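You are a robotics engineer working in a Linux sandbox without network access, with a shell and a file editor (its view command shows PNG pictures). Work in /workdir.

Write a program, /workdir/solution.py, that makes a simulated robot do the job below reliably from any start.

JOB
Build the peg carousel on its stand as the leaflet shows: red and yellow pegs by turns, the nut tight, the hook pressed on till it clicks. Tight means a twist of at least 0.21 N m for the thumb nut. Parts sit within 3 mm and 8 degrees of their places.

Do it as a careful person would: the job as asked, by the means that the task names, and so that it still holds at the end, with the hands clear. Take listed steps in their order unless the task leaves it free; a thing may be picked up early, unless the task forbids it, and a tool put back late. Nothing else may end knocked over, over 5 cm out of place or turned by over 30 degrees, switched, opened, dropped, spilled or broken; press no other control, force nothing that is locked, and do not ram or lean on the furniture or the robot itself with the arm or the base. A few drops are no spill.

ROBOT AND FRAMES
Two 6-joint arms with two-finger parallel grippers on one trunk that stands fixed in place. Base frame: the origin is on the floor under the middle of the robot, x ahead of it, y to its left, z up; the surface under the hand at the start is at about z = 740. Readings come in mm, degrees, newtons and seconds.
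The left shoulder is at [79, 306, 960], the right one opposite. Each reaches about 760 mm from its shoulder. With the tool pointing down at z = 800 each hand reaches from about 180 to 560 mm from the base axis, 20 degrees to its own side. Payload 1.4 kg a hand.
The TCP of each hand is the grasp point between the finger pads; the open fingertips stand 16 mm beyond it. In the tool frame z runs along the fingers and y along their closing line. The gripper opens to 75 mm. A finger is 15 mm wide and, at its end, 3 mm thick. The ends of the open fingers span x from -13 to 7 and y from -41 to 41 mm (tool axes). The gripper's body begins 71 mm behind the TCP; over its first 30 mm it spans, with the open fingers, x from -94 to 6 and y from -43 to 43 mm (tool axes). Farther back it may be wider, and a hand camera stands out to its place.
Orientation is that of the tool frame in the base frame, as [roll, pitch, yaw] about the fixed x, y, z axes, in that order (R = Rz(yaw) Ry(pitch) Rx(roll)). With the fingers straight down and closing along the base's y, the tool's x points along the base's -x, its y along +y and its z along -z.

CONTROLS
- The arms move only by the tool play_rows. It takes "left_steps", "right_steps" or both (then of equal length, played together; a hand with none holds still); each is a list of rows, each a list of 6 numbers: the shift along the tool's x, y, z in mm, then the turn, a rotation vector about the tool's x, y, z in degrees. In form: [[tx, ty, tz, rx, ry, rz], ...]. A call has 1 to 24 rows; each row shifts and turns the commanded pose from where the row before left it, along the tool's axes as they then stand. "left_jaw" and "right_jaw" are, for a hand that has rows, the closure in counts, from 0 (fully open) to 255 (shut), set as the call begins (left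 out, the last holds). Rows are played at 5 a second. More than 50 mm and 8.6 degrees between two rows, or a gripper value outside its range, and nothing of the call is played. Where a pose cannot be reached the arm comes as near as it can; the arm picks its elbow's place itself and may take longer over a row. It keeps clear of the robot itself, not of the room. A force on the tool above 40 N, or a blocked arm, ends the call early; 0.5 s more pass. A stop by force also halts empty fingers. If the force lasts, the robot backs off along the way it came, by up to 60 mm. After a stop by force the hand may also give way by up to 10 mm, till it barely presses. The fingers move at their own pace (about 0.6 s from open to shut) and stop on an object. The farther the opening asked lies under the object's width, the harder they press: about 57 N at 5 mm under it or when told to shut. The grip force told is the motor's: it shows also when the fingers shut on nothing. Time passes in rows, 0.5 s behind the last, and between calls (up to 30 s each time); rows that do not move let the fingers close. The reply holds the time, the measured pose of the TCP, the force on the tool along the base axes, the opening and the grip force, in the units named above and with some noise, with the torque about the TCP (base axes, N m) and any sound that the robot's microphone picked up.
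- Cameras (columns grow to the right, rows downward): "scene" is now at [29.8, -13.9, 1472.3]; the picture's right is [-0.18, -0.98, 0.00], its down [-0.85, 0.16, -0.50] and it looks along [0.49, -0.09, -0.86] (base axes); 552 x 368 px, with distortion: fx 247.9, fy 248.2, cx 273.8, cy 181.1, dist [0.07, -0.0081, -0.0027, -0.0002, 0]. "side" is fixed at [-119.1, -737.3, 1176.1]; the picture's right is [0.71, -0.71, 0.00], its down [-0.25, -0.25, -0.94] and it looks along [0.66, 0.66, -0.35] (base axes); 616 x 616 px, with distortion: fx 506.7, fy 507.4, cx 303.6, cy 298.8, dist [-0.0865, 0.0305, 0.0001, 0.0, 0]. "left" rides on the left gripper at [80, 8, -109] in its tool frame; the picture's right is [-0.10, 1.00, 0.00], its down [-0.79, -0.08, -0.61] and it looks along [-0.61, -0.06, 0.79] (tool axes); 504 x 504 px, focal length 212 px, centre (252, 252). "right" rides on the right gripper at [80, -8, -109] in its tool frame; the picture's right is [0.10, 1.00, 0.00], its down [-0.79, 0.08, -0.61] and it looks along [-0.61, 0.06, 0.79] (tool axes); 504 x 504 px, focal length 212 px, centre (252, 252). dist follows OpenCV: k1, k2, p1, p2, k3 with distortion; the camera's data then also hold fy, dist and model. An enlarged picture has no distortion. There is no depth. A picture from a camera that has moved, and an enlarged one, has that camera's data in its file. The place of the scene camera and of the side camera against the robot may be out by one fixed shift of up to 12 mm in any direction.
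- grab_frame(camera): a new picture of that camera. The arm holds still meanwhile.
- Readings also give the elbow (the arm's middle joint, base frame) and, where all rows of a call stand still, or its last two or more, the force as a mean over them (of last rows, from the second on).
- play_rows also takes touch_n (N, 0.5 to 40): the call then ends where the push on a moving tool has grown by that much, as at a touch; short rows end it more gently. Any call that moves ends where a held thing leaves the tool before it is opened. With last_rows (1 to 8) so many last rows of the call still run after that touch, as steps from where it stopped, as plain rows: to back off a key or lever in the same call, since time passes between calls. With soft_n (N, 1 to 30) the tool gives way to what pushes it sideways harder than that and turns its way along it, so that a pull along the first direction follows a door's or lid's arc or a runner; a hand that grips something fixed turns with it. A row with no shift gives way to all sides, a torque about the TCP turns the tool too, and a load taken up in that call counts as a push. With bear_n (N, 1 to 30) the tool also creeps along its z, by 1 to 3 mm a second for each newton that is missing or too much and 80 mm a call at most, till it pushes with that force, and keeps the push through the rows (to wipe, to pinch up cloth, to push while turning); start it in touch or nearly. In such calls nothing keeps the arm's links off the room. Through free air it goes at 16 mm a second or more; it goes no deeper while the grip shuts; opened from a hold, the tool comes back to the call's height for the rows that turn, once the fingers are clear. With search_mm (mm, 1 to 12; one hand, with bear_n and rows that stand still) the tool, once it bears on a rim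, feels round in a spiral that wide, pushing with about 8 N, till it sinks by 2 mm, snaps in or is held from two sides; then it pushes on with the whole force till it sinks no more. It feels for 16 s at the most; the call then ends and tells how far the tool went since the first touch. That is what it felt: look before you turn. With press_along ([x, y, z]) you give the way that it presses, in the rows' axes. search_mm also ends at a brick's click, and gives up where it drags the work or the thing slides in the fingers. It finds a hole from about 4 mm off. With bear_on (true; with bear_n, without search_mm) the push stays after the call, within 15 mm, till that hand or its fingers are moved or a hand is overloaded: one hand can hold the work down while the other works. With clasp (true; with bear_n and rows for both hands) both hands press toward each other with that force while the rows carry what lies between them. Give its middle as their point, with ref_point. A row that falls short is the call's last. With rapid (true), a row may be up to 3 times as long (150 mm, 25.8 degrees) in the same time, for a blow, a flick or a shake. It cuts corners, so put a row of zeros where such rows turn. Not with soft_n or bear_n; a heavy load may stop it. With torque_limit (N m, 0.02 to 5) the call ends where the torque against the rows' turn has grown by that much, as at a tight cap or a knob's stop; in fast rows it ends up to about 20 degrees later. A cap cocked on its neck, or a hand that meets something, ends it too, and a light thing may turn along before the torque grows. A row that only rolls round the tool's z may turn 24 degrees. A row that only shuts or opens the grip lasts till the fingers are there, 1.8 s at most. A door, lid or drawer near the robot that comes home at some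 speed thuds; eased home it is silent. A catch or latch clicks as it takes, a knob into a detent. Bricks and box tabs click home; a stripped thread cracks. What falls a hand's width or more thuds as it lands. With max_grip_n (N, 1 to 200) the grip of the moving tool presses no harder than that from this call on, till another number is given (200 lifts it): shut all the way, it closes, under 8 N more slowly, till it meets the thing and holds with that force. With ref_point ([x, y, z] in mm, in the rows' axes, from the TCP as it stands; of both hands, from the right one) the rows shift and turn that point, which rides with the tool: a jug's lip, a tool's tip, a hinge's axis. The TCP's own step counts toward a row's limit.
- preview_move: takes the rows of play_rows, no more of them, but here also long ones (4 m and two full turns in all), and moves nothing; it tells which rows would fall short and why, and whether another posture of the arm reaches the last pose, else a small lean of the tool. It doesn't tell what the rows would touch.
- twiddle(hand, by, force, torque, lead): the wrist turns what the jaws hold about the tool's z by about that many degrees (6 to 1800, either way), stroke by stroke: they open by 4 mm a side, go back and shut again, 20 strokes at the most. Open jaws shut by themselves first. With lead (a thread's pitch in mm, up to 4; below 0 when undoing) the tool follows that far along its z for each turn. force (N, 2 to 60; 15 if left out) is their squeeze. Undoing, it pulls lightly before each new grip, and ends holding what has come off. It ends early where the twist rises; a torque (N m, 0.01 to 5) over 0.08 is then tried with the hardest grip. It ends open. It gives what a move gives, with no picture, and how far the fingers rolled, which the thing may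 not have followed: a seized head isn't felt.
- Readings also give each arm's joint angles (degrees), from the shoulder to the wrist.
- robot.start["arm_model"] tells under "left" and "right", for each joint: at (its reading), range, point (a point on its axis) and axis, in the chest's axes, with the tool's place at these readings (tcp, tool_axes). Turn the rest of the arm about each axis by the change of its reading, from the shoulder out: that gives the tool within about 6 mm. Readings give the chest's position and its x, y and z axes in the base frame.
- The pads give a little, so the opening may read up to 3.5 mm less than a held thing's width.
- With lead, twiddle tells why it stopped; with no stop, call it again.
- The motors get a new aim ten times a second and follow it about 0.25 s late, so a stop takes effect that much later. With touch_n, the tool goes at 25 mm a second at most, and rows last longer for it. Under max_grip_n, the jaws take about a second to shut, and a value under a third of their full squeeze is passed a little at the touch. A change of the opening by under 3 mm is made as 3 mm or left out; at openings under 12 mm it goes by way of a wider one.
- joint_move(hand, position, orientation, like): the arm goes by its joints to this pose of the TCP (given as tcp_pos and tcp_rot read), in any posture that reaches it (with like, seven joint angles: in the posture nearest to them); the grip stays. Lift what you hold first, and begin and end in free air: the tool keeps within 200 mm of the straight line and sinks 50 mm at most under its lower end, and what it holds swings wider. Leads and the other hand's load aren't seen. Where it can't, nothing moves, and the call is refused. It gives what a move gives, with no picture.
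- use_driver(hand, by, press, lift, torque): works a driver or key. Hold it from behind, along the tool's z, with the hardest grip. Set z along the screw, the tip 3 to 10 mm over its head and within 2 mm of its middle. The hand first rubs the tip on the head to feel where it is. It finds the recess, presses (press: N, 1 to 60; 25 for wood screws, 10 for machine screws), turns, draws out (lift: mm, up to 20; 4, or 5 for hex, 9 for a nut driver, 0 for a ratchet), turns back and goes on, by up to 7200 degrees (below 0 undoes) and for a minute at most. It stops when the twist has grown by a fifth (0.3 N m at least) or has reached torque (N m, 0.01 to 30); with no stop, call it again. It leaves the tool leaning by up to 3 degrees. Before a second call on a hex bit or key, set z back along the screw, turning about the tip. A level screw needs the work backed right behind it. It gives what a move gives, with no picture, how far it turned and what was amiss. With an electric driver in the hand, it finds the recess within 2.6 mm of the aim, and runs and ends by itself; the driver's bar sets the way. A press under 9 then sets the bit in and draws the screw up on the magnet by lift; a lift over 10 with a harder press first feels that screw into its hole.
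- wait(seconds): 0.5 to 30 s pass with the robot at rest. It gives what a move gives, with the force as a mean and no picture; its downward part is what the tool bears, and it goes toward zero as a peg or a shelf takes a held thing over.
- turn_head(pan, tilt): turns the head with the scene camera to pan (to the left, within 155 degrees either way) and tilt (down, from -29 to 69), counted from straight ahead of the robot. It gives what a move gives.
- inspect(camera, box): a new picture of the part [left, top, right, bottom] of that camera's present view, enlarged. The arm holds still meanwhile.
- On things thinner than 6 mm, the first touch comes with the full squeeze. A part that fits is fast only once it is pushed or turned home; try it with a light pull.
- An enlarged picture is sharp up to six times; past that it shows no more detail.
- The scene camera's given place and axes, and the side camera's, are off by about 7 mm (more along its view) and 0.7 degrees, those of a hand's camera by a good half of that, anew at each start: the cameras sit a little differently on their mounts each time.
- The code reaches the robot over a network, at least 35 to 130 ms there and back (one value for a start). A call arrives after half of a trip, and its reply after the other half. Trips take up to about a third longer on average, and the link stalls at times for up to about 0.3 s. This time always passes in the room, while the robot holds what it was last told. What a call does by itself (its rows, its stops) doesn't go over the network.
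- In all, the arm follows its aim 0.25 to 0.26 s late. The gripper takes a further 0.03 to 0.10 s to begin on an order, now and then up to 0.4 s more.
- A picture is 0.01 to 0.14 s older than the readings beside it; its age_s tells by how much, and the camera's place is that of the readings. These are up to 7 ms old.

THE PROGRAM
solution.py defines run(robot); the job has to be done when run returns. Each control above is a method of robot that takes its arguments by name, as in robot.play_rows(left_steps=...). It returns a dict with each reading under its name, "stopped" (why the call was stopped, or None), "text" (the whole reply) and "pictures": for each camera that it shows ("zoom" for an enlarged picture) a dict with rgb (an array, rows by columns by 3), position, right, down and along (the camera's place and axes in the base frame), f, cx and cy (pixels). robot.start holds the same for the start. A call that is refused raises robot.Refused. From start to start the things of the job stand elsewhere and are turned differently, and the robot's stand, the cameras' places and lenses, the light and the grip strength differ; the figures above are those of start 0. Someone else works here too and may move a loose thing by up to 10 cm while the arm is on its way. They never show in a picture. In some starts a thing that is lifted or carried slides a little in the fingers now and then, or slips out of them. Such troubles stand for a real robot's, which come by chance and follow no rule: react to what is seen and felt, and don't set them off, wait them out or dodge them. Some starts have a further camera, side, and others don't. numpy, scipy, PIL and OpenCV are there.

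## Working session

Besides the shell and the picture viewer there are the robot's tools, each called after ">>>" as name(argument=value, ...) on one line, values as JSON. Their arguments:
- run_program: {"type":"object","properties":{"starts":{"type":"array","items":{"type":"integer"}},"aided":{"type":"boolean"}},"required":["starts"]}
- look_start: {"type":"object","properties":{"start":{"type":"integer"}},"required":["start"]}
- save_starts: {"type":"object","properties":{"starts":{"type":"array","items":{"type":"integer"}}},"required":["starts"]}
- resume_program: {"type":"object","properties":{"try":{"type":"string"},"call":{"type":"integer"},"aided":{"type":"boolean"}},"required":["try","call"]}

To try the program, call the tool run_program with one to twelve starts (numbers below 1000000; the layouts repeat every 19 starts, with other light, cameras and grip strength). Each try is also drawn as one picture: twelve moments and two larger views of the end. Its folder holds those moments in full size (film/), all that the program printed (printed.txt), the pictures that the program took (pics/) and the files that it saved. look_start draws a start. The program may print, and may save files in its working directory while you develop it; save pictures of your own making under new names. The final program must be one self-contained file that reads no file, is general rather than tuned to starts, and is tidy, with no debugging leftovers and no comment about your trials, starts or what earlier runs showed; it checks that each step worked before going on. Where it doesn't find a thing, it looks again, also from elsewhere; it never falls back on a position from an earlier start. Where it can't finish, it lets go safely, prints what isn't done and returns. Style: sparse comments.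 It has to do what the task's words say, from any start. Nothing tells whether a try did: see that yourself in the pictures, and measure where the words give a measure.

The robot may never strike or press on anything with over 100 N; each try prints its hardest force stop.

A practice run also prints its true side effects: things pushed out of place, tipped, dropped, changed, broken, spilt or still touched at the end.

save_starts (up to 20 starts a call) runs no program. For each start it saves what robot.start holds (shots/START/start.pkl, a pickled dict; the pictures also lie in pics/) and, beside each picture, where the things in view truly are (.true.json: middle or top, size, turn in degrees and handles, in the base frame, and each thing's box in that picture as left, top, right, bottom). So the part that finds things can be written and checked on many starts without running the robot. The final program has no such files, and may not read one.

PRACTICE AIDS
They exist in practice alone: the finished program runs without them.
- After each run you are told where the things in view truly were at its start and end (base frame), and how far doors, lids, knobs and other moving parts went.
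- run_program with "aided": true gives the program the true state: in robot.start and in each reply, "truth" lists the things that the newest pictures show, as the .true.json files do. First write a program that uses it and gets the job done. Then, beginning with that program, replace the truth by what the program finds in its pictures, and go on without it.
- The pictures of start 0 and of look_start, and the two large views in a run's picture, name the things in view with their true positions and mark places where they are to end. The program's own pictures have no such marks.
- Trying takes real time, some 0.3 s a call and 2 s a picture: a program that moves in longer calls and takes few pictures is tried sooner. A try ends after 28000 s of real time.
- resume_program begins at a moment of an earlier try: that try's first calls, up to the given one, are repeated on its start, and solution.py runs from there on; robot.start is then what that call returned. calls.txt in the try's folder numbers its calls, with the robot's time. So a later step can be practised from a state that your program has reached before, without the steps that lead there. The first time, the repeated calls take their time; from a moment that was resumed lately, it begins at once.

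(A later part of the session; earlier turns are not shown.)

```bash
cd /workdir; cat src/f_find.py src/g_room.py
```

```text
# ---------------------------------------------------------------- finding things in pictures

ORIGIN, STILL = np.zeros(3), np.eye(4)
WORK_X, WORK_Y = (-215.0, 300.0), (-530.0, 530.0)
COLOURS = {'arm': WHITE, 'red': RED, 'yellow': YELLOW, 'cover': TEAL, 'nut': BLACK, 'hook': TEAL}
COUNTS = {'cover': 1, 'hook': 1, 'red': 3, 'yellow': 3, 'nut': 1, 'arm': 6}


def resting(kind, R):
    """The pose in which a part turned by R has its middle over the origin and touches z = 0."""
    shape = SHAPES[kind]
    return pose(R, [*-(R @ shape.centre)[:2], -(shape.corners @ R[2]).min()])


def rest_poses(kind):
    """The ways in which a part lies on a flat top, each with the turn after which it looks the same."""
    upright, upturned = np.eye(3), rot(EX, 180)
    peg = [(upright, 180), (rot(EY, 96), 360), (rot(EX, 97), 360), (upturned, 180)]
    arm = [(rot(EY, slope) @ rot(EX, roll), 360) for roll, slope in ((0, 5.3), (90, -2.9), (-90, -2.9), (180, 0))]
    ways = {'arm': arm,
            'red': peg, 'yellow': peg, 'cover': [(upright, 1), (upturned, 1)], 'nut': [(upright, 1), (rot(EX, 90), 180)],
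            'hook': [(upright, 360), (rot(EY, 96), 360), (rot(EY, -96), 360)]}[kind]
    return [(resting(kind, R), period) for R, period in ways]


RESTS = {kind: rest_poses(kind) for kind in SHAPES}


def white_balance(view):
    mat = view.mat_colours()
    if len(mat) > 12:
        grey = np.median(mat, 0)
        view.balance(grey.mean() / grey)
    return view.gains


def blobs(mask, least):
    count, labels, stats, _ = cv2.connectedComponentsWithStats(mask.astype(np.uint8))
    return [(labels == n, stats[n]) for n in np.argsort(-stats[:, 4]) if n and stats[n, 4] >= least]


def disc(radius):
    return cv2.getStructuringElement(cv2.MORPH_ELLIPSE, (2 * int(radius) + 1,) * 2)


def find_kit(picture, top):
    """The kit's pose in the base frame from a wide picture, or None. top is the likely height of the mat."""
    camera = camera_pose(picture)
    view = View(picture, camera)
    grey = view.image[(view.image.min(2) > 60) & (view.image.max(2) < 240)].mean(0)
    view.balance((grey.mean() / grey) ** 0.6)
    places = []
    teal = cv2.morphologyEx(cv2.morphologyEx(view.share(TEAL), cv2.MORPH_CLOSE, disc(2)), cv2.MORPH_OPEN, disc(view.f / 55))
    for mask, _ in blobs(teal > 0.4, 60):
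        P = view.on_plane(np.argwhere(mask)[:, ::-1], top + HUB_TOP - 4)
        if np.hypot(*P.mean(0)[:2]) < 1000:
            places.append((np.abs(P.std(0)[:2] - 23).sum(), P.mean(0)))
    for yaw in sorted(range(-176, 180, 8), key=abs):
        for _, place in sorted(places, key=lambda p: p[0])[:4]:
            view = View(picture, inv(pose(rot(EZ, yaw), [*place[:2], top])) @ camera)
            white_balance(view)
            centre = inv(view.T)[:3, 3]
            _, support, count = fit_camera(view, [(STAND, STILL), (HUB, STILL)], [], centre,
                                           [(view.T, spread(8, [0.7, 0.7, 6]))], [8, 5, 3, 2])
            if support > 0.5 and count > 150:
                kit = camera @ inv(view.T)
                return pose(rot(EZ, np.degrees(np.arctan2(kit[1, 0], kit[0, 0]))), kit[:3, 3])


def mosaic(wide, tiles, f=1000.0):
    """Enlarged pictures joined into one, with the exposure of the wide picture."""
    spans = [(np.array([[0, 0], t['rgb'].shape[1::-1]]) - [t['cx'], t['cy']]) / t['f'] * f for t in tiles]
    low = np.min(spans, (0, 1))
    size = tuple(int(v) for v in np.max(spans, (0, 1)) - low)

    def laid(picture, image):
        s = f / picture['f']
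        shift = (0.5 - np.array([picture['cx'], picture['cy']])) * s - low - 0.5
        return cv2.warpAffine(image, np.c_[np.eye(2) * s, shift], size).astype(np.float32)

    rough = laid(wide, wide['rgb'])
    total, weight = rough * 1e-4, np.full(rough.shape[:2], 1e-4, np.float32)
    for tile in tiles:
        rows, columns = (np.minimum(np.arange(n), np.arange(n)[::-1]) for n in tile['rgb'].shape[:2])
        share = laid(tile, ramp(np.minimum.outer(rows, columns), 1, 26).astype(np.float32))
        image = laid(tile, tile['rgb'])
        a, b = rough[::3, ::3][share[::3, ::3] > 0.5], image[::3, ::3][share[::3, ::3] > 0.5]
        plain = (b.max(1) < 235) & (a.min(1) > 30)
        total += image * np.median(a[plain] / np.maximum(b[plain], 1), 0) * share[..., None]
        weight += share
    return dict(wide, rgb=total / weight[..., None], f=f, cx=-low[0], cy=-low[1])


def outline_on_table(view, mask):
    return view.on_plane(cv2.convexHull(cv2.findNonZero(mask.astype(np.uint8)))[:, 0], TABLE_Z)


def area_mask(view, x, y, z):
    return silhouette(view, Shape([Solid(block(x, y, z), PLAIN)], step=100), STILL) > 0


def find_clutter(view):
    """The leaflet and other large things on the table as rough solids, and the pixels that they cover."""
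    px = view.f / np.linalg.norm(view.T[:3, 3])
    table = area_mask(view, (WORK_X[0] + 15, 450), (-590, 590), (TABLE_Z, TABLE_Z + 1))
    table &= ~area_mask(view, MAT_X, MAT_Y, (TABLE_Z, 0))
    plain = np.median(view.image[table], 0)
    tint = np.linalg.norm(unit(view.image) - unit(plain), axis=2)
    card = cv2.morphologyEx(((view.share(WHITE) > 0.5) & table).astype(np.uint8), cv2.MORPH_CLOSE, disc(3 * px))
    for contour in cv2.findContours(card, cv2.RETR_EXTERNAL, cv2.CHAIN_APPROX_SIMPLE)[0]:
        cv2.drawContours(card, [contour], -1, 1, -1)
    solids, covered = [], np.zeros_like(card)

    def cover(mask):
        cv2.fillConvexPoly(covered, cv2.convexHull(cv2.findNonZero(mask.astype(np.uint8))), 1)

    for mask, _ in blobs(cv2.morphologyEx(card, cv2.MORPH_OPEN, np.ones((int(28 * px),) * 2, np.uint8)), 5000 * px * px):
        P = outline_on_table(view, mask)
        sides = np.roll(P, -1, 0) - P
        n = np.argmax(np.linalg.norm(sides, axis=1) * ((P + sides / 2)[:, 0] < P[:, 0].mean()))
        along = unit(sides[n])
        back = np.cross(along, EZ) * np.sign(along[1])
        reach = (P[np.abs((P - P[n]) @ back) < 25] - P[n]) @ along
        solids.append(Solid([P[n] + along * a + back * b + EZ * z for a in (reach.min() - 4, reach.max() + 4)
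                             for b, z in ((-5, 0), (150, 0), (150, 270), (55, 270))], PLAIN))
        cover(mask)
    other = ((tint > 0.13) & (view.share(TEAL) < 0.1) & table & (covered == 0)).astype(np.uint8)
    other = cv2.morphologyEx(cv2.morphologyEx(other, cv2.MORPH_CLOSE, disc(3 * px)), cv2.MORPH_OPEN, disc(16 * px))
    for mask, _ in blobs(other, 3000 * px * px):
        P = outline_on_table(view, mask)
        solids.append(Solid(np.r_[P, P.mean(0) + 0.85 * (P - P.mean(0)) + 110 * EZ], PLAIN))
        cover(mask)
    return solids, cv2.dilate(covered, disc(3 * px)) > 0


class Part:
    """A part with its pose and that pose's information matrix."""

    def __init__(self, kind, T, info):
        self.kind, self.shape, self.T, self.info = kind, SHAPES[kind], T, info
        self.place, self.moves, self.failed, self.lay = None, 0, [], T[:3, :3]

    @property
    def body(self):
        return self.shape, self.T

    @property
    def centre(self):
        return apply(self.T, self.shape.centre)


def evidence(view, colour, ignored):
    """Per pixel: 1 for this colour, -1 for background, near 0 for what may hide a part."""
    share = view.share(colour)
    hiding = np.max([view.share(c) for c in (WOOD, TEAL, RED, YELLOW, WHITE) if c != colour], 0)
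    return np.where(ignored, -0.15, share - (1 - share) * (1 - 0.85 * hiding)).astype(np.float32)


def window(view, centre, radius):
    """Corner and size of the part of the view that shows a ball, and the pixels to a millimetre there."""
    C = apply(inv(view.T), centre)
    px = view.f / max(C[2], 30)
    half = radius * px * np.linalg.norm(C) / max(C[2], 30)
    low = np.clip(view.project(C) - half, 0, [view.w - 2, view.h - 2]).astype(int)
    high = np.clip(view.project(C) + half, low + 2, [view.w, view.h]).astype(int)
    return low, high - low, px


def covered(view, weight, shape, T):
    """The evidence under a part's outline in square millimetres, and its mean."""
    low, size, px = window(view, apply(T, shape.centre), shape.radius + 2)
    mask = silhouette(view, shape, T, low, tuple(size[::-1])) > 0
    values = weight[low[1]:low[1] + size[1], low[0]:low[0] + size[0]][mask]
    return values.sum() / px ** 2, values.mean() if len(values) else -1.0


def guesses(view, kind, weight, spot):
    """Resting poses near a spot on the mat whose outlines cover the most evidence, the best first."""
    shape, found = SHAPES[kind], []
    low, size, px = window(view, spot, 2 * shape.radius + 15)
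    scale = min(1.0, 0.6 / px)
    patch = cv2.resize(weight[low[1]:low[1] + size[1], low[0]:low[0] + size[0]], None, fx=scale, fy=scale,
                       interpolation=cv2.INTER_AREA)
    rests = RESTS[kind]
    if kind == 'arm':
        rests = [(resting(kind, rot(EY, slope) @ T[:3, :3]), period) for T, period in rests for slope in (-11, 0, 9)]
    for way, (rest, period) in enumerate(rests):
        height = apply(rest, shape.centre)[2]
        middle = view.on_plane(view.pixel(spot), height)
        for yaw in range(0, period, 5 if kind == 'arm' else 10):
            T = pose(rot(EZ, yaw), [*middle[:2], 0]) @ rest
            mask = silhouette(view, shape, T, low, patch.shape, scale)
            x, y, w, h = cv2.boundingRect(mask)
            if w:
                _, best, _, at = cv2.minMaxLoc(cv2.matchTemplate(patch, mask[y:y + h, x:x + w].astype(np.float32), cv2.TM_CCORR))
                moved = view.on_plane(view.pixel(middle) + (np.array(at) - [x, y]) / scale, height)
                found.append((best, way, yaw, shifted(T, moved - middle)))
    found.sort(key=lambda f: -f[0])
    kept = []
    for f in found:
        if f[0] > 0.6 * found[0][0] and all(f[1] != g[1] or abs(wrap(f[2] - g[2])) > 20 for g in kept):
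            kept.append(f)
    return [f[3] for f in kept[:10]]


def floor_height(P):
    on_mat = (P[..., 0] > MAT_X[0]) & (P[..., 0] < MAT_X[1]) & (np.abs(P[..., 1]) < MAT_Y[1])
    return np.where(on_mat, 0.0, TABLE_Z)


def to_rest(shape, T, ray):
    """Slide a part along the line of sight until it lies on something. Returns the pose and how far it sinks in."""
    steps = np.arange(-24, 25, 0.5)
    P = apply(T, shape.P[::3]) + steps[:, None, None] * ray
    room = (P[..., 2] - floor_height(P)).min(1)
    for s in STAND.solids:
        near = ((P > s.low - 1) & (P < s.high + 1)).all(-1)
        depth = np.full(near.shape, 9.0)
        depth[near] = s.depth(P[near])
        room = np.minimum(room, depth.min(1))
    n = np.flatnonzero(room >= min(room.max() - 0.2, -0.4))[-1]
    return shifted(T, steps[n] * ray), max(0.0, -room[n])


def best_pose(view, kind, weight, starts, others):
    """Of some starting poses, the one that fits best: its worth, the mean evidence, the edge support and the part."""
    shape, results = SHAPES[kind], []
    for start in starts:
        px = window(view, apply(start, shape.centre), 1)[2]
        reaches = np.clip(np.array([5, 3, 2]) * px, 2.5, 24)
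        T, _, _ = fit_body([view], shape, start, [(start, spread([8, 8, 1], [3, 3, 10]))], reaches[:2], others)
        T, _ = to_rest(shape, T, unit(apply(T, shape.centre) - view.T[:3, 3]))
        T, info, support = fit_body([view], shape, T, [(T, spread([8, 8, 2.5], 6))], reaches[1:], others)
        area, mean = covered(view, weight, shape, T)
        likely = 0.8 if T[2, 2] < -0.5 else 1.0
        results.append((max(area, 0) * (0.5 + support.sum()) * likely, mean, support[0], Part(kind, T, info)))
    return max(results, key=lambda r: r[0], default=(0, 0, 0, None))


def find_parts(view, kind, count, known, ignored):
    """Up to count more parts of a kind, besides the known bodies, outside the ignored pixels."""
    colour, found = COLOURS[kind], []
    px = view.f / np.linalg.norm(view.T[:3, 3])
    ignored = ignored.copy()

    def explain(shape, T):
        ignored[cv2.dilate(silhouette(view, shape, T), disc(1.5 * px + 0.5)) > 0] = True

    for shape, T in known:
        if (shape.colour == colour).any():
            explain(shape, T)
    tried = np.zeros_like(ignored)
    for _ in range(count + 6):
        weight = evidence(view, colour, ignored)
        solid = cv2.morphologyEx(((weight > 0.7) & ~tried).astype(np.uint8), cv2.MORPH_OPEN, disc(1.5 * px))
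        spots = blobs(solid, 25 * px * px)
        if not spots or len(found) == count:
            break
        mask = spots[0][0]
        spot = view.on_plane(np.argwhere(mask).mean(0)[::-1], 10)
        _, mean, support, part = best_pose(view, kind, weight, guesses(view, kind, weight, spot),
                                           list(known) + [p.body for p in found])
        if part and mean > 0.25 and support > (0.65 if kind == 'nut' else 0.5):
            part.seen = mean, support
            found.append(part)
            explain(*part.body)
        else:
            tried |= mask
    return found


# ---------------------------------------------------------------- room to move

class Field:
    """The distance to some convex pieces, kept on a grid."""

    def __init__(self, solids, step, reach=22.0):
        self.step = step
        self.low = np.min([s.low for s in solids], 0) - reach - step
        self.size = ((np.max([s.high for s in solids], 0) + reach + step - self.low) / step).astype(int) + 2
        self.grid = np.full(self.size, reach, np.float32)
        for s in solids:
            a, b = self.cell(s.low - reach), self.cell(s.high + reach) + 1
            P = np.moveaxis(np.mgrid[a[0]:b[0], a[1]:b[1], a[2]:b[2]], 0, -1) * step + self.low
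            outside = np.linalg.norm(P - np.clip(P, s.low, s.high), axis=-1)
            depth = np.array([s.depth(layer) for layer in P])
            part = self.grid[a[0]:b[0], a[1]:b[1], a[2]:b[2]]
            np.minimum(part, np.where(outside > 0, np.maximum(depth, outside), depth), out=part)

    def cell(self, P):
        return np.clip((P - self.low.astype(np.float32)) / np.float32(self.step) + 0.5, 0, self.size - 1.0).astype(np.int32)

    def at(self, P):
        i = self.cell(P)
        return self.grid[i[..., 0], i[..., 1], i[..., 2]]


def skin(solids, spacing):
    """Points spread over the edges and faces of convex pieces."""
    edges, faces = [], []
    for s in solids:
        for i, j, *_ in s.edges:
            edges.append(np.linspace(s.points[i], s.points[j], int(np.linalg.norm(s.points[i] - s.points[j]) / spacing * 2) + 2))
        P = np.stack(np.meshgrid(*(np.arange(a + spacing / 2, b, 1.5 * spacing) for a, b in zip(s.low, s.high))), -1).reshape(-1, 3)
        out = P @ s.planes[:, :3].T + s.planes[:, 3]
        near = np.flatnonzero((out.max(1) < 0) & (out.max(1) > -1.5 * spacing))
        faces.append(P[near] - out[near].max(1)[:, None] * s.planes[out[near].argmax(1), :3])
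    P = np.concatenate([s.points for s in solids] + edges + faces)
    return P[np.unique(np.floor(P / spacing), axis=0, return_index=True)[1]]


FINGER_FIELD, BODY_FIELD = Field(FINGERS[1].solids, 1.0), Field(PALM.solids + CAMERA.solids, 3.0, 30.0)
SIGHT = Solid(np.r_[block((12, 18), (-5, 5), (-30, -22)), block((72, 78), (-5, 5), (-150, -105))], PLAIN)
SIGHT_FIELD = Field([SIGHT], 3.0, 6.0)
FIELDS = {kind: Field(shape.solids, 1.0, 16.0) for kind, shape in SHAPES.items()}
SKINS = {shape: skin(shape.solids, 3.5 if shape in (STAND, HUB) else 2.5) for shape in (STAND, HUB, *SHAPES.values())}
FINGER_SKIN, BODY_SKIN = skin(FINGERS[1].solids, 4.0), skin(PALM.solids + CAMERA.solids, 10.0)
FINGER_CORNERS, BODY_CORNERS = FINGERS[1].corners, np.r_[PALM.corners, CAMERA.corners]
PLATFORM = Solid(block((-100, 155), (-440, 440), (700, 895)), PLAIN)
BODY_MARGIN = 5.0


def both_fingers(P, opening):
    P = P + np.multiply.outer(np.asarray(opening, float) / 2, EY)[..., None, :]
    return np.concatenate([P, P * [1, -1, 1]], -2)


def least(field, T, cloud, corners, fold=None):
    """For each pose of a field, its least distance to a cloud of points (x, y, z, margin)."""
    if not len(T):
        return np.zeros(0)
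    span = apply(T, corners).reshape(-1, 3)
    cloud = cloud[((cloud[:, :3] > span.min(0) - 25) & (cloud[:, :3] < span.max(0) + 25)).all(1)].astype(np.float32)
    room, back = np.full(len(T), 99.0), inv(T).astype(np.float32)
    if len(cloud):
        chunk = max(1, 200000 // len(cloud))
        for n in range(0, len(T), chunk):
            P = cloud[:, :3] @ np.swapaxes(back[n:n + chunk, :3, :3], 1, 2) + back[n:n + chunk, None, :3, 3]
            if fold is not None:
                P[..., 1] = np.abs(P[..., 1]) - fold[n:n + chunk, None]
            room[n:n + chunk] = (field.at(P) - cloud[:, 3]).min(1)
    return room


def gripper_room(T, opening, cloud):
    """The gripper's least distance to a cloud, for each of its poses."""
    half = np.broadcast_to(np.asarray(opening, np.float32) / 2, len(T))
    return np.minimum(least(FINGER_FIELD, T, cloud, both_fingers(FINGER_CORNERS, 2 * half.max(initial=0)), half),
                      least(BODY_FIELD, T, cloud[::2], BODY_CORNERS) - BODY_MARGIN)


def part_room(kind, T, cloud):
    return least(FIELDS[kind], T, cloud, block(*zip(SHAPES[kind].low, SHAPES[kind].high)))


def floor_room(T, opening):
    """The gripper's height over the mat or the table."""
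    P = np.concatenate([apply(T, both_fingers(FINGER_CORNERS, np.broadcast_to(opening, len(T)))),
                        apply(T, BODY_CORNERS) - BODY_MARGIN * EZ], 1)
    return (P[..., 2] - floor_height(P)).min(1)


def marked(P, margin=0.0):
    return np.c_[P, np.full(len(P), margin)]


def cloud_of(bodies, margin=0.0):
    return marked(np.concatenate([apply(T, SKINS[shape]) for shape, T in bodies]), margin)


def gripper_cloud(T, opening):
    return np.r_[marked(apply(T, both_fingers(FINGER_SKIN, opening)), 1.0), marked(apply(T, BODY_SKIN), 5.0)]


class World:
    """What is known of the things on the table, in the kit frame."""

    def __init__(self, kit, clutter):
        self.parts, self.hub, self.kit = [], STILL.copy(), kit
        self.clutter = clutter + [Solid(apply(inv(kit), PLATFORM.points), PLAIN)]
        rim = np.concatenate([np.linspace(a, b, 120) for a, b in zip(*(np.roll(rectangle(MAT_X, MAT_Y, 0), n, 0) for n in (0, 1)))])
        self.fixed = np.r_[cloud_of([(STAND, STILL)]), marked(rim, -1.0), marked(skin(self.clutter, 12.0), 8.0)]

    def bodies(self, *without):
        return [(STAND, STILL), (HUB, self.hub)] + [p.body for p in self.parts if p not in without and p.T is not None]

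    def loose(self):
        return [p for p in self.parts if not p.place and p.T is not None]

    def built(self):
        return self.bodies(*self.loose())

    def cloud(self, *without):
        loose = [cloud_of([p.body], 0.0 if p.place else 1.5) for p in self.parts if p not in without and p.T is not None]
        return np.concatenate([self.fixed, cloud_of([(HUB, self.hub)])] + loose)

    def move_hub(self, T):
        for p in self.parts:
            if p.place:
                p.T = T @ inv(self.hub) @ p.T
        self.hub = T

    def wrist_room(self, hand, q):
        """The room that the wrist's motors and the forearm have from large things."""
        unrolled = q * [1, 1, 1, 1, 1, 0]
        T, joints = arm_chain(hand, unrolled)
        P = np.stack([joints[..., 3, :] - 60 * T[..., :3, 0], joints[..., 2, :], joints[..., 1:3, :].mean(-2)], -2)
        P = apply(inv(self.kit), P.reshape(-1, 3))
        return np.min([s.depth(P) for s in self.clutter], 0).reshape(*q.shape[:-1], 3).min(-1) - 45
```

```bash
cd /workdir; cat src/h_plan.py src/h_route.py
```

```text
# ---------------------------------------------------------------- grasps and places

LOOK_BACK, NOTHING, NEVER = 55.0, np.zeros((0, 4)), np.inf
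DOWN = np.diag([-1.0, 1, -1])
# A sure grasp will do to fit a part, an interim one only to move it, and in a rough one the part turns as the fingers close.
SURE, INTERIM, ROUGH = range(3)
PAD = np.stack(np.meshgrid(np.linspace(-1, 1, 9), np.linspace(-1, 1, 9)), -1).reshape(-1, 2)


def grip_patches(kind):
    """Where a part can be pinched: middle, closing axis, width, long axis, half sizes, a good pad area, cost, grade."""
    around = rot(EZ, np.arange(0.0, 180, 15)) @ EX
    if kind == 'arm':
        return ([((x, 0, 5.8), axis, width, EX, (18, 5.2), 170, abs(x - 36) / 100, grade)
                 for x in (8, 24, 36, 48, 66) for axis, width, grade in ((EY, 12, SURE), (EZ, 11.6, INTERIM))]
                + [((94.5, 0, 4), EY, 21.6, EX, (13, 3.6), 110, 0.7, INTERIM), ((0, 0, -5.5), EX, 15.4, EY, (3.5, 4), 45, 1.2, INTERIM)]
                + [((94.5, y, 4), EZ, 8, EX, (13, 2.4), 55, 0.9, INTERIM) for y in (-8.4, 8.4)]
                + [((x, 0, 5.8), rot(EX, a) @ EY, 16.2, EX, (18, 1.5), 40, 1.0, ROUGH)
                   for x in (14, 36, 60) for a in (18, 28, 38, 52, 62, 72, -18, -28, -38, -52, -62, -72)])
    if kind == 'cover':
        return [((0, 0, 9.3), axis, 30, EZ, (6, 3), 55, 0, SURE) for axis in around]
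    if kind == 'nut':
        return ([((0, 0, 5.4), axis, 29, EZ, (5.3, 3), 50, 0, SURE) for axis in around]
                + [((0, 0, 5.4), EZ, 10.7, EX, (10, 10), 100, 0.5, INTERIM)])
    if kind == 'hook':
        spokes = rot(EX, np.array([-12.5, 12.5, 37.5, 62.5, 87.5, 112.5, 137.5, 162.5, 187.5])) @ EY
        return ([((0, 0, 9), axis, 20, EZ, (8.5, 3), 70, 0, SURE) for axis in around]
                + [((0, 0, 74), EX, 7.3, EY, (8, 3), 80, 0.3, SURE), ((0, 5, 34), EX, 7.3, EZ, (9, 4), 80, 0.6, SURE)]
                + [(55.1 * EZ + 19.4 * s, s, 7.6, np.cross(EX, s), (4, 2), 30, 0.9, INTERIM) for s in spokes]
                + [(55.1 * EZ, s, 46, np.cross(EX, s), (4, 2), 30, 0.8, INTERIM) for s in spokes[:2]])
    return [((0, 0, 7), EX, 17, EZ, (6, 9), 100, 0, SURE), ((0, 0, 7), EY, 21, EZ, (6, 7), 100, 0, SURE),
            ((0, 0, -16), EY, 10, EZ, (12, 8), 120, 0.4, INTERIM), ((0, 0, -36), EY, 10, EZ, (10, 6), 100, 0.5, INTERIM),
            ((0, 0, -16), EX, 17, EZ, (12, 5), 100, 0.5, INTERIM), ((0, 0, -32), EX, 16, EZ, (8, 5), 90, 0.7, INTERIM)]


def backed(T, distance):
    return shifted(T, -np.asarray(distance, float)[..., None] * T[..., :3, 2])


class Grasps:
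    """Tool poses in a part's frame, each with the part's width there, a cost for a poor hold and a grade."""

    def __init__(self, T, width, cost, grade):
        self.T, self.width, self.cost, self.grade = T, width, cost, grade

    @classmethod
    def of(cls, kind):
        rows = []
        for middle, axis, width, long, half, good, cost, grade in grip_patches(kind):
            patch = middle + (PAD * half) @ [long, np.cross(axis, long)]
            for y in (axis, -axis):
                R = rot(y, np.arange(0, 360, 2.5 if kind == 'cover' else 7.5)) @ np.c_[np.cross(y, long), y, long]
                for depth in (1.5, 4.0, 7.0, 10.5):
                    T = pose(R, middle - R @ [1 - 0.3 * depth, 0, TIP - depth])
                    P = apply(inv(T), patch)
                    inside = np.minimum(np.minimum(TIP - P[..., 2], 7 - P[..., 0]), P[..., 0] + 5 + 0.87 * (TIP - P[..., 2]))
                    share = ramp(inside, -0.5, 1.5).mean(1) * 4 * half[0] * half[1] / good
                    costs = np.where(share > 0.35, cost + 3 * np.maximum(1 - share, 0) ** 2, NEVER)
                    rows.append((T, np.full(len(T), float(width)), costs, np.full(len(T), grade)))
        grasps = cls(*map(np.concatenate, zip(*rows)))
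        grasps, own = grasps[np.isfinite(grasps.cost)], marked(SKINS[SHAPES[kind]][::2])
        for back, extra in ((0, 0), (0, 8), (20, 8), (40, 8)):
            grasps = grasps[gripper_room(backed(grasps.T, back), grasps.width + extra, own) > extra * 0.3 - 0.8]
        return grasps

    def __getitem__(self, k):
        return Grasps(self.T[k], self.width[k], self.cost[k], self.grade[k])

    def __len__(self):
        return len(self.cost)

    def unlike(self, T):
        """How far each grasp is from a tool pose; 1 is clearly another grasp."""
        turn = (3 - np.einsum('nij,ij->n', self.T[:, :3, :3], T[:3, :3])) / 0.3
        return np.sqrt(np.maximum(turn, 0) + (np.linalg.norm(self.T[:, :3, 3] - T[:3, 3], axis=1) / 18) ** 2)

    def with_grip(self, T, width, grade):
        """These grasps and, as the last, one as it has turned out."""
        return Grasps(np.r_[self.T, [T]], np.r_[self.width, width], np.r_[self.cost, 9.0], np.r_[self.grade, grade])

    def varied(self, costs, count):
        """Hands and grasps that are cheap and unlike each other."""
        costs = costs.copy()
        for _ in range(count):
            h, g = np.unravel_index(costs.argmin(), costs.shape)
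            if not np.isfinite(costs[h, g]):
                return
            yield h, g
            costs[h, self.unlike(self.T[g]) < 1] = NEVER


GRASPS = {kind: Grasps.of(kind) for kind in SHAPES if kind != 'yellow'}
GRASPS['yellow'] = GRASPS['red']


def places(kind):
    """The places of a kind of part on the hub: a name and the poses that count as the same."""
    def spun(p, step, phase=0):
        return pose(rot(EZ, np.arange(0.0, 360, step) + phase), p)

    if kind == 'arm':
        return {('arm', a): spun(rot(EZ, a) @ [SOCKET_RADIUS, 0, HUB_TOP], 360, a) for a in SPOKES}
    if kind in PEGS:
        return {(kind, a): spun(rot(EZ, a) @ [EYE_RADIUS, 0, HUB_TOP + 8], 180, a) for a in SPOKES[kind == 'yellow'::2]}
    return {(kind, 0): spun([0, 0, STACK[kind]], 20)}


PEGS = ('red', 'yellow')
STEPS = (('arm',), ('cover',), ('nut',), ('hook',), PEGS)
EYE_RADIUS, STACK = 122.7, {'cover': 73.1, 'nut': 88.4, 'hook': 99.5}
HOVER = {'arm': 22.0, 'red': 64.0, 'yellow': 64.0, 'cover': 50.0, 'nut': 35.0, 'hook': 26.0}
PLACES = {kind: places(kind) for kind in SHAPES}


def carousel(kind):
    """The cloud of what may be built by the time a kind of part has its turn."""
    last = next(n for n, step in enumerate(STEPS) if kind in step)
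    kinds = [k for step in STEPS[:last + 1] for k in step if k != kind or len(PLACES[k]) > 1]
    return cloud_of([(SHAPES[k], poses[0]) for k in kinds for poses in PLACES[k].values()], 1.0)


CAROUSELS = {kind: carousel(kind) for kind in SHAPES}


# ---------------------------------------------------------------- plans

HOP, PASS, DETOUR = 1.3, 1.4, 6.0
OPENINGS = (20.0, 9.0)
COMPASS = rot(EZ, np.arange(0, 360, 22.5)) @ EX
EXITS = np.r_[[EZ], unit(COMPASS + 1.7 * EZ), unit(COMPASS + 0.7 * EZ), unit(COMPASS + 0.15 * EZ)]
STABLE = {'arm': [0], 'red': [1, 2], 'yellow': [1, 2], 'cover': [0], 'nut': [0], 'hook': [1, 2]}


class Leg:
    """What a hand does next with a part: fit it, stop with it on the mat, pass it on, or just take it and see."""

    def __init__(self, cost=NEVER, h=0, g=0, action='take', target=None, detail=None):
        self.cost, self.hand, self.g, self.action, self.target, self.detail = cost, HANDS[h], g, action, target, detail

    def __lt__(self, other):
        return self.cost < other.cost


class Planner:
    """Judges tool poses by the arms' reach and by the room round them."""

    def __init__(self, arms, world):
        self.arms, self.world = arms, world

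    def reach(self, hand, T, rise=0.0):
        """The cost of a hand's posture at tool poses, also when backed off and lifted."""
        cost = np.zeros(len(T))
        for X, weight in ((T, 1.0), (backed(T, LOOK_BACK), 0.2), (shifted(T, rise * EZ), 0.5)):
            k = np.flatnonzero(np.isfinite(cost))
            q, margin = self.arms[hand].joints(X[k])
            strain = 1.2 * np.exp(-np.maximum(margin, 0) / 8) + 0.5 * np.exp((26 - np.maximum(q[:, 2], 26)) / 20)
            cost[k] += np.where(margin > 2, weight * strain, NEVER)
            if X is T:
                cost += 0.1 * (q[:, 5] / 90) ** 2 + 0.6 * (1 + T[:, 2, 2])
                fine = np.isfinite(cost)
                cost[fine] += np.where(self.world.wrist_room(hand, q[fine]) > 10, 0, NEVER)
        return cost

    def access(self, T, width, cloud):
        """The cost of the tight spots on the way to tool poses, and the opening to come with."""
        cost, opening = np.full(len(T), NEVER), width + OPENINGS[0]
        for extra, price in zip(OPENINGS, (0, 0.35)):
            room = np.minimum(floor_room(T, width + extra) * 2 + 1, 8.0)
            for back in (0, 8, 20, 36, LOOK_BACK):
                todo = np.flatnonzero((room > 1.2) & (cost > price + 0.1))
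                if len(todo):
                    room[todo] = np.minimum(room[todo], gripper_room(backed(T[todo], back), width[todo] + extra, cloud))
            new = np.where((room > 1.2) & (cost > price + 0.1), price + 1.5 * ((8 - room) / 7) ** 2, NEVER)
            cost, opening = np.minimum(cost, new), np.where(new < cost, width + extra, opening)
        fine = np.flatnonzero(np.isfinite(cost))
        if len(fine):
            cost[fine] += 0.7 * (least(SIGHT_FIELD, T[fine], cloud[::2], SIGHT.points) < 0)
        return cost, opening

    def exits(self, part, T, cloud):
        """The shifts that take a lying part clear without catching on anything, the steepest first."""
        steps, found = np.arange(0, 76, 5.0), []
        for way in EXITS:
            room = part_room(part.kind, shifted(np.array([T] * len(steps)), steps[:, None] * way), cloud)
            clear = (room > 8) & (steps >= 30)
            end = clear.argmax() if clear.any() else len(steps) - 1
            if room[:end + 1].min() > min(room[0], 1.0) - 1.7 and room[end] > 3:
                found.append(way * steps[end])
                if way[2] == 1 or len(found) == 4:
                    break
        return found

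    def takes(self, part, cloud, grasps=None):
        """For each hand and grasp, the cost of taking a part up."""
        grasps = grasps or GRASPS[part.kind]
        cost = Stops(self, grasps, part.T[None], 30, cloud).checked(0) + grasps.cost
        caught = np.isfinite(cost).any(0)
        for way in self.exits(part, part.T, cloud):
            g = np.flatnonzero(caught)
            for share in (0.3, 0.6, 1.0):
                g = g[gripper_room(shifted(part.T @ grasps.T[g], share * way), grasps.width[g], cloud) > 0.5]
            caught[g] = False
        cost[:, caught] = NEVER
        for hand, T in part.failed:
            cost[HANDS.index(hand)] += 1.5 * (grasps.unlike(T) < 1)
        return cost

    def spots(self, part, rests, cloud, count=100):
        """Free places on the mat where a part may be put down, and a cost for each."""
        rng, n = np.random.default_rng(part.moves), 1500
        T = pose(rot(EZ, rng.uniform(0, 360, n)), np.c_[rng.uniform(-170, 110, n), rng.uniform(-370, 370, n), np.zeros(n)])
        T = T @ np.array(rests)[np.arange(n) % len(rests)]
        P = apply(T, block(*zip(part.shape.low, part.shape.high)))
        T = T[(floor_height(P - 8 * EX) == 0).all(1) & (floor_height(P) == 0).all(1) & (np.linalg.norm(P[..., :2], axis=2).min(1) > 105)]
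        T = T[part_room(part.kind, T, cloud) > 12][:count]
        others = np.array([p.centre for p in self.world.loose() if p is not part] + [ORIGIN])
        apart = np.linalg.norm(apply(T, part.shape.centre)[:, None] - others, axis=2)
        return T, 1.5 * np.exp(-(apart / 70) ** 2).sum(1)

    def meeting(self, left, right, cloud):
        """The cost and the pose of a part in the air at which both hands have it by these grasps."""
        wrists = unit(apply(left, -TOOL_OFFSET) - apply(right, -TOOL_OFFSET))
        ways = [unit([x, 1, z]) for x in (-0.5, 0, 0.5) for z in (-0.45, 0, 0.45)]
        R = np.concatenate([rot(way, np.arange(0.0, 360, 15)) @ swing(wrists, way) for way in ways])
        middle = apply(inv(self.world.kit), ORIGIN)[1]
        spots = np.array([[x, middle + y, z] for x in (-135, -70) for y in (-70, 0, 70) for z in (120, 170, 235)])
        X = pose(R, spots[:, None] - R @ (left[:3, 3] + right[:3, 3]) / 2).reshape(-1, 4, 4)
        cost = 0.3 * self.reach('left', X @ left) + 0.3 * self.reach('right', X @ right) + np.repeat(spots[:, 2] - 120, len(R)) / 250
        best = np.argsort(cost)[:150]
        best = best[np.isfinite(cost[best])]
        for T in (left, backed(left, LOOK_BACK), right, backed(right, LOOK_BACK)):
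            best = best[np.minimum(gripper_room(X[best] @ T, 50, cloud), floor_room(X[best] @ T, 50)) > 16]
        return (cost[best[0]], X[best[0]]) if len(best) else (NEVER, None)


class Stops:
    """The cost of each hand and grasp at some poses of a part. Obstacles are looked at only when asked for."""

    def __init__(self, planner, grasps, poses, rise, cloud, wanted=True):
        self.planner, self.grasps, self.poses, self.cloud = planner, grasps, poses, cloud
        self.cost = np.full((len(poses), 2, len(grasps)), NEVER, np.float32)
        self.known = np.zeros((len(poses), len(grasps)), bool)
        n, g = np.nonzero((poses[:, 2, :3] @ grasps.T[:, :3, 2].T < -0.15) & wanted)
        T = poses[n] @ grasps.T[g]
        for h, hand in enumerate(HANDS):
            self.cost[n, h, g] = planner.reach(hand, T, rise)
        n, g = np.nonzero(np.isfinite(self.cost).any(1))
        low = floor_room(poses[n] @ grasps.T[g], grasps.width[g] + OPENINGS[1]) < 0.1
        self.cost[n[low], :, g[low]] = NEVER

    def check(self, n, g):
        n, g = np.unique(np.c_[n, g][~self.known[n, g]], axis=0).T
        if len(n):
            self.cost[n, :, g] += self.planner.access(self.poses[n] @ self.grasps.T[g], self.grasps.width[g], self.cloud)[0][:, None]
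            self.known[n, g] = True

    def checked(self, n):
        g = np.flatnonzero(np.isfinite(self.cost[n]).any(0))
        self.check(np.full(len(g), n), g)
        return self.cost[n]

    def best(self, start):
        """The least total cost, with its pose, hand and grasp."""
        for _ in range(30):
            total = (self.cost + start).ravel()
            order = np.flatnonzero(np.isfinite(total))
            if not len(order):
                break
            order = order[np.argsort(total[order])]
            n, h, g = np.unravel_index(order, self.cost.shape)
            done = self.known[n, g]
            k = done.argmax()
            if done[k] and total[order[k]] < total[order[0]] + 0.15:
                return total[order[k]], n[k], h[k], g[k]
            self.check(n[~done][:80], g[~done][:80])
        total = np.where(self.known[:, None], self.cost + start, NEVER)
        return (total.min(), *np.unravel_index(total.argmin(), total.shape))


class Route:
    """The ways of taking a part, lying or held, to one of some goal poses."""

    def __init__(self, planner, part, goals, holder=None):
        self.planner, self.part, self.goals, self.grasps = planner, part, goals, GRASPS[part.kind]
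        self.cloud = planner.world.cloud(part)
        if holder:
            self.grasps = self.grasps.with_grip(holder.grip, holder.width, holder.grade)
            start = np.full((2, len(self.grasps)), NEVER)
            start[HANDS.index(holder.hand), -1] = 0
        else:
            start = planner.takes(part, self.cloud)
        rough = np.where(self.grasps.grade == ROUGH, start, NEVER)
        self.unsure = Leg(rough.min() + HOP + 2.2, *np.unravel_index(rough.argmin(), rough.shape))
        self.start = np.where(self.grasps.grade == ROUGH, NEVER, start)
        self.end = None

    def first_leg(self, aside=False):
        """The first leg of the cheapest way. A part that goes aside is only put down where it can be had later."""
        if not np.isfinite(self.start).any():
            return self.unsure
        if aside:
            self.cloud = np.r_[self.cloud, CAROUSELS[self.part.kind]]
        self.end = Stops(self.planner, self.grasps, self.goals, HOVER[self.part.kind], self.planner.world.cloud(self.part), self.grasps.grade == SURE)
        if aside:
            return min(self.by_stop(NEVER), self.unsure)
        cost, n, h, g = self.end.best(self.start)
        best = Leg(cost, h, g, 'fit', self.goals[n], n)
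        if best.cost > self.start.min() + HOP + 0.6:
            best = min(best, self.by_stop(best.cost))
        if best.cost > self.start.min() + PASS + 0.9 and self.part.kind not in ('nut', 'cover'):
            best = min(best, self.by_passing(best.cost))
        return min(best, self.unsure)

    def by_stop(self, limit):
        grasps, start, part = self.grasps, self.start, self.part
        rests = [RESTS[part.kind][n][0] for n in STABLE[part.kind]] + [resting(part.kind, part.lay)]
        spots, crowding = self.planner.spots(part, rests, self.cloud)
        onward = self.end.cost.min(0) + grasps.cost
        sparse = (np.arange(len(grasps)) % 3 == 0) & (grasps.cost < 1.2) & (grasps.grade != ROUGH)
        wanted = np.isfinite(start).any(0) & (start.min(0) < start.min() + 2) | np.isfinite(onward).any(0) & sparse
        middle = Stops(self.planner, grasps, spots, 30, self.cloud, wanted)
        bound = (middle.cost + start).min((1, 2)) + HOP + crowding
        bound += np.minimum((middle.cost + onward).min((1, 2)), DETOUR + middle.cost.min((1, 2)))
        best = Leg(limit)
        for s in np.argsort(bound)[:10]:
            if bound[s] < best.cost - 0.1:
                there = middle.checked(s)
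                h, g = np.unravel_index((start + there).argmin(), there.shape)
                cost = start[h, g] + there[h, g] + HOP + crowding[s] + min(self.end.best(there + grasps.cost)[0], DETOUR + there.min())
                best = min(best, Leg(cost, h, g, 'stop', spots[s]))
        return best if best.action == 'stop' else Leg()

    def beside(self, g, wanted):
        """The cost of each wanted grasp while the other hand has the part by grasp g."""
        grasps, T = self.grasps, self.grasps.T[g]
        cost = np.full(len(grasps), NEVER)
        k = np.flatnonzero(wanted & (grasps.cost < 1.2) & (grasps.grade != ROUGH) & (grasps.T[:, :3, 2] @ T[:3, 2] < 0.45))
        k = k[::len(k) // 400 + 1]
        cloud = np.r_[gripper_cloud(T, grasps.width[g] + 6), gripper_cloud(backed(T, 25), grasps.width[g] + 12)[::3]]
        room = np.full(len(k), HAND_GAP + 10)
        for back in (0, 20, 45):
            todo = room > HAND_GAP
            room[todo] = np.minimum(room[todo], gripper_room(backed(grasps.T[k[todo]], back), grasps.width[k[todo]] + 14, cloud))
        cost[k] = np.where(room > HAND_GAP, grasps.cost[k] + ((HAND_GAP + 10 - room) / 10) ** 2, NEVER)
        return cost

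    def by_passing(self, limit):
        """Hand the part over, and back again if only the first hand can fit it."""
        grasps, best, backs = self.grasps, Leg(limit), {}
        onward = self.end.cost.min(0)
        for h, g in grasps.varied(self.start, 7):
            base = self.start[h, g] + PASS
            if base + onward.min() > best.cost - 0.2:
                break
            there = np.full(onward.shape, NEVER)
            there[1 - h] = self.beside(g, np.isfinite(onward[1 - h]))
            for twice in (False, True):
                if twice and base + PASS + onward[h].min() + 0.5 < best.cost:
                    if h not in backs:
                        ends = np.where(np.arange(2)[:, None] == h, onward + grasps.cost, NEVER)
                        backs[h] = np.min([self.beside(last, True) + self.end.best(np.where(
                            (np.arange(2)[:, None] == h) & (grasps.unlike(grasps.T[last]) < 0.5), grasps.cost, NEVER))[0]
                            for _, last in grasps.varied(ends, 4)], 0)
                    there[1 - h] = self.beside(g, np.isfinite(backs[h])) + PASS + backs[h]
                elif twice:
                    break
                for _ in range(4):
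                    cost, taker = (there.min(), there[1 - h].argmin()) if twice else self.end.best(there)[::3]
                    if base + cost >= best.cost:
                        break
                    effort, X = self.planner.meeting(*grasps.T[[g, taker] if h == 0 else [taker, g]], self.cloud)
                    best = min(best, Leg(base + cost + effort, h, g, 'pass', X, taker))
                    if effort < 0.8:
                        break
                    there[:, grasps.unlike(grasps.T[taker]) < 1] = NEVER
        return best if best.action == 'pass' else Leg()


HAND_GAP = 5.0


def touch_points(part):
    """Some places on a lying part's top where a fingertip can bear."""
    P = apply(part.T, SKINS[part.shape])
    near = np.linalg.norm(P[:, None, :2] - P[:, :2], axis=2) < 8
    level = near & (P[:, 2] > np.where(near, P[:, 2], -99).max(1)[:, None] - 1.5)
    P = (level @ P / level.sum(1)[:, None])[level.diagonal() & (level.sum(1) >= 5)]
    chosen = [P[np.linalg.norm(P - part.centre, axis=1).argmin()]]
    while len(chosen) < 10:
        apart = np.linalg.norm(P[:, None] - chosen, axis=2).min(1)
        if apart.max() < 12:
            break
        chosen.append(P[apart.argmax()])
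    return np.array(chosen)


def plan_drag(planner, part):
    """How to slide a part that can't be grasped: a hand, the pose of its shut fingers on the part, and a shift."""
    cloud, own = planner.world.cloud(part), apply(part.T, SKINS[part.shape])
    R = np.array([rot(EZ, way) @ rot(EY, -tilt) @ DOWN @ rot(EZ, roll) for tilt in (0, 14, 28, 42, 52, 59)
                  for way in range(0, 360 if tilt else 1, 15) for roll in range(0, 360, 30 if tilt else 15)])
    tip = rectangle((-5, 7), (-2.8, 2.8), TIP)
    low = np.exp(-(R[:, 2] @ tip.T) / 1.5)
    touches = touch_points(part)
    T = pose(R, touches[:, None] - (R @ (low @ tip / low.sum(1)[:, None])[..., None])[..., 0]).reshape(-1, 4, 4)
    cost = np.array([planner.reach(hand, T, 20) for hand in HANDS])
    k = np.flatnonzero(np.isfinite(cost).any(0))
    k = k[(floor_room(T[k], 0) > 1.5) & (gripper_room(shifted(T[k], 3 * EZ), 0, marked(own)) > 0.5)]
    for back in (0, 15, 35, LOOK_BACK):
        k = k[gripper_room(backed(T[k], back), 0, cloud) > 3]
    if not len(k):
        return None
    T, cost, touches = T[k], cost[:, k], touches[k // len(R)]

    shifts = np.concatenate([COMPASS * far for far in (20, 32, 45, 65, 90, 130)])
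    ends = shifted(np.array([part.T] * len(shifts)), shifts)
    grasps, later = GRASPS[part.kind], np.r_[cloud, CAROUSELS[part.kind]]
    grasps = grasps[np.random.default_rng(0).permutation(len(grasps))[:1500]]
    stops = Stops(planner, grasps, ends, 30, later)
    worth = grasps.cost + 2.0 * (grasps.grade == ROUGH)
    shoulders = apply(inv(planner.world.kit), np.array(list(ARM_BASE.values())))
    far = np.linalg.norm((part.centre + shifts)[:, None, :2] - shoulders[:, :2], axis=2).min(1)
    hopeless = DETOUR + np.abs(far - 450) / 50 - np.linalg.norm(shifts, axis=1) / 200
    bound = np.minimum((stops.cost + worth).min((1, 2)), hopeless) + np.linalg.norm(shifts, axis=1) / 150
    heights, start_room = (own[:, 2] - floor_height(own)).min(), part_room(part.kind, part.T[None], cloud)[0]
    best = (NEVER, None)
    for s in np.argsort(bound):
        if bound[s] + cost.min() > best[0]:
            break
        path = np.linspace(0, 1, int(np.linalg.norm(shifts[s]) / 7) + 2)[1:, None] * shifts[s]
        P = own + path[:, None]
        inside = (P[-1, :, :2] > [MAT_X[0] - 5, WORK_Y[0] + 20]).all() and (P[-1, :, :2] < [WORK_X[1], WORK_Y[1] - 20]).all()
        if not inside or (P[..., 2] - floor_height(P)).min() < min(heights, 0) - 2:
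            continue
        rub = min(start_room, 2) - part_room(part.kind, shifted(np.array([part.T] * len(path)), path), cloud).min()
        extra = bound[s] + (3.0 if rub > 1.5 else 0.0) - min((stops.cost[s] + worth).min(), hopeless[s])
        extra += min((stops.checked(s) + worth).min(), hopeless[s])
        total = cost + np.array([planner.reach(hand, shifted(T, shifts[s]), 20) for hand in HANDS]) * 0.5
        total += np.linalg.norm(np.cross(touches - part.centre, unit(shifts[s]))[:, 2:], axis=1) / 40
        k = np.flatnonzero(total.min(0) + extra < best[0])
        k = k[np.argsort(total.min(0)[k])[:500]]
        for X in [shifted(T, d) for d in path] + [backed(shifted(T, shifts[s]), back) for back in (20, 45)]:
            k = k[np.minimum(gripper_room(X[k], 0, cloud), 2 * floor_room(X[k], 0)) > 3]
        if len(k):
            best = (total[:, k[0]].min() + extra, (HANDS[total[:, k[0]].argmin()], T[k[0]], shifts[s]))
    note('drag', part.kind, '%.1f' % best[0], best[1] and (best[1][0], best[1][1][:3, 2], best[1][2]))  #DBG
    return best[1]
```

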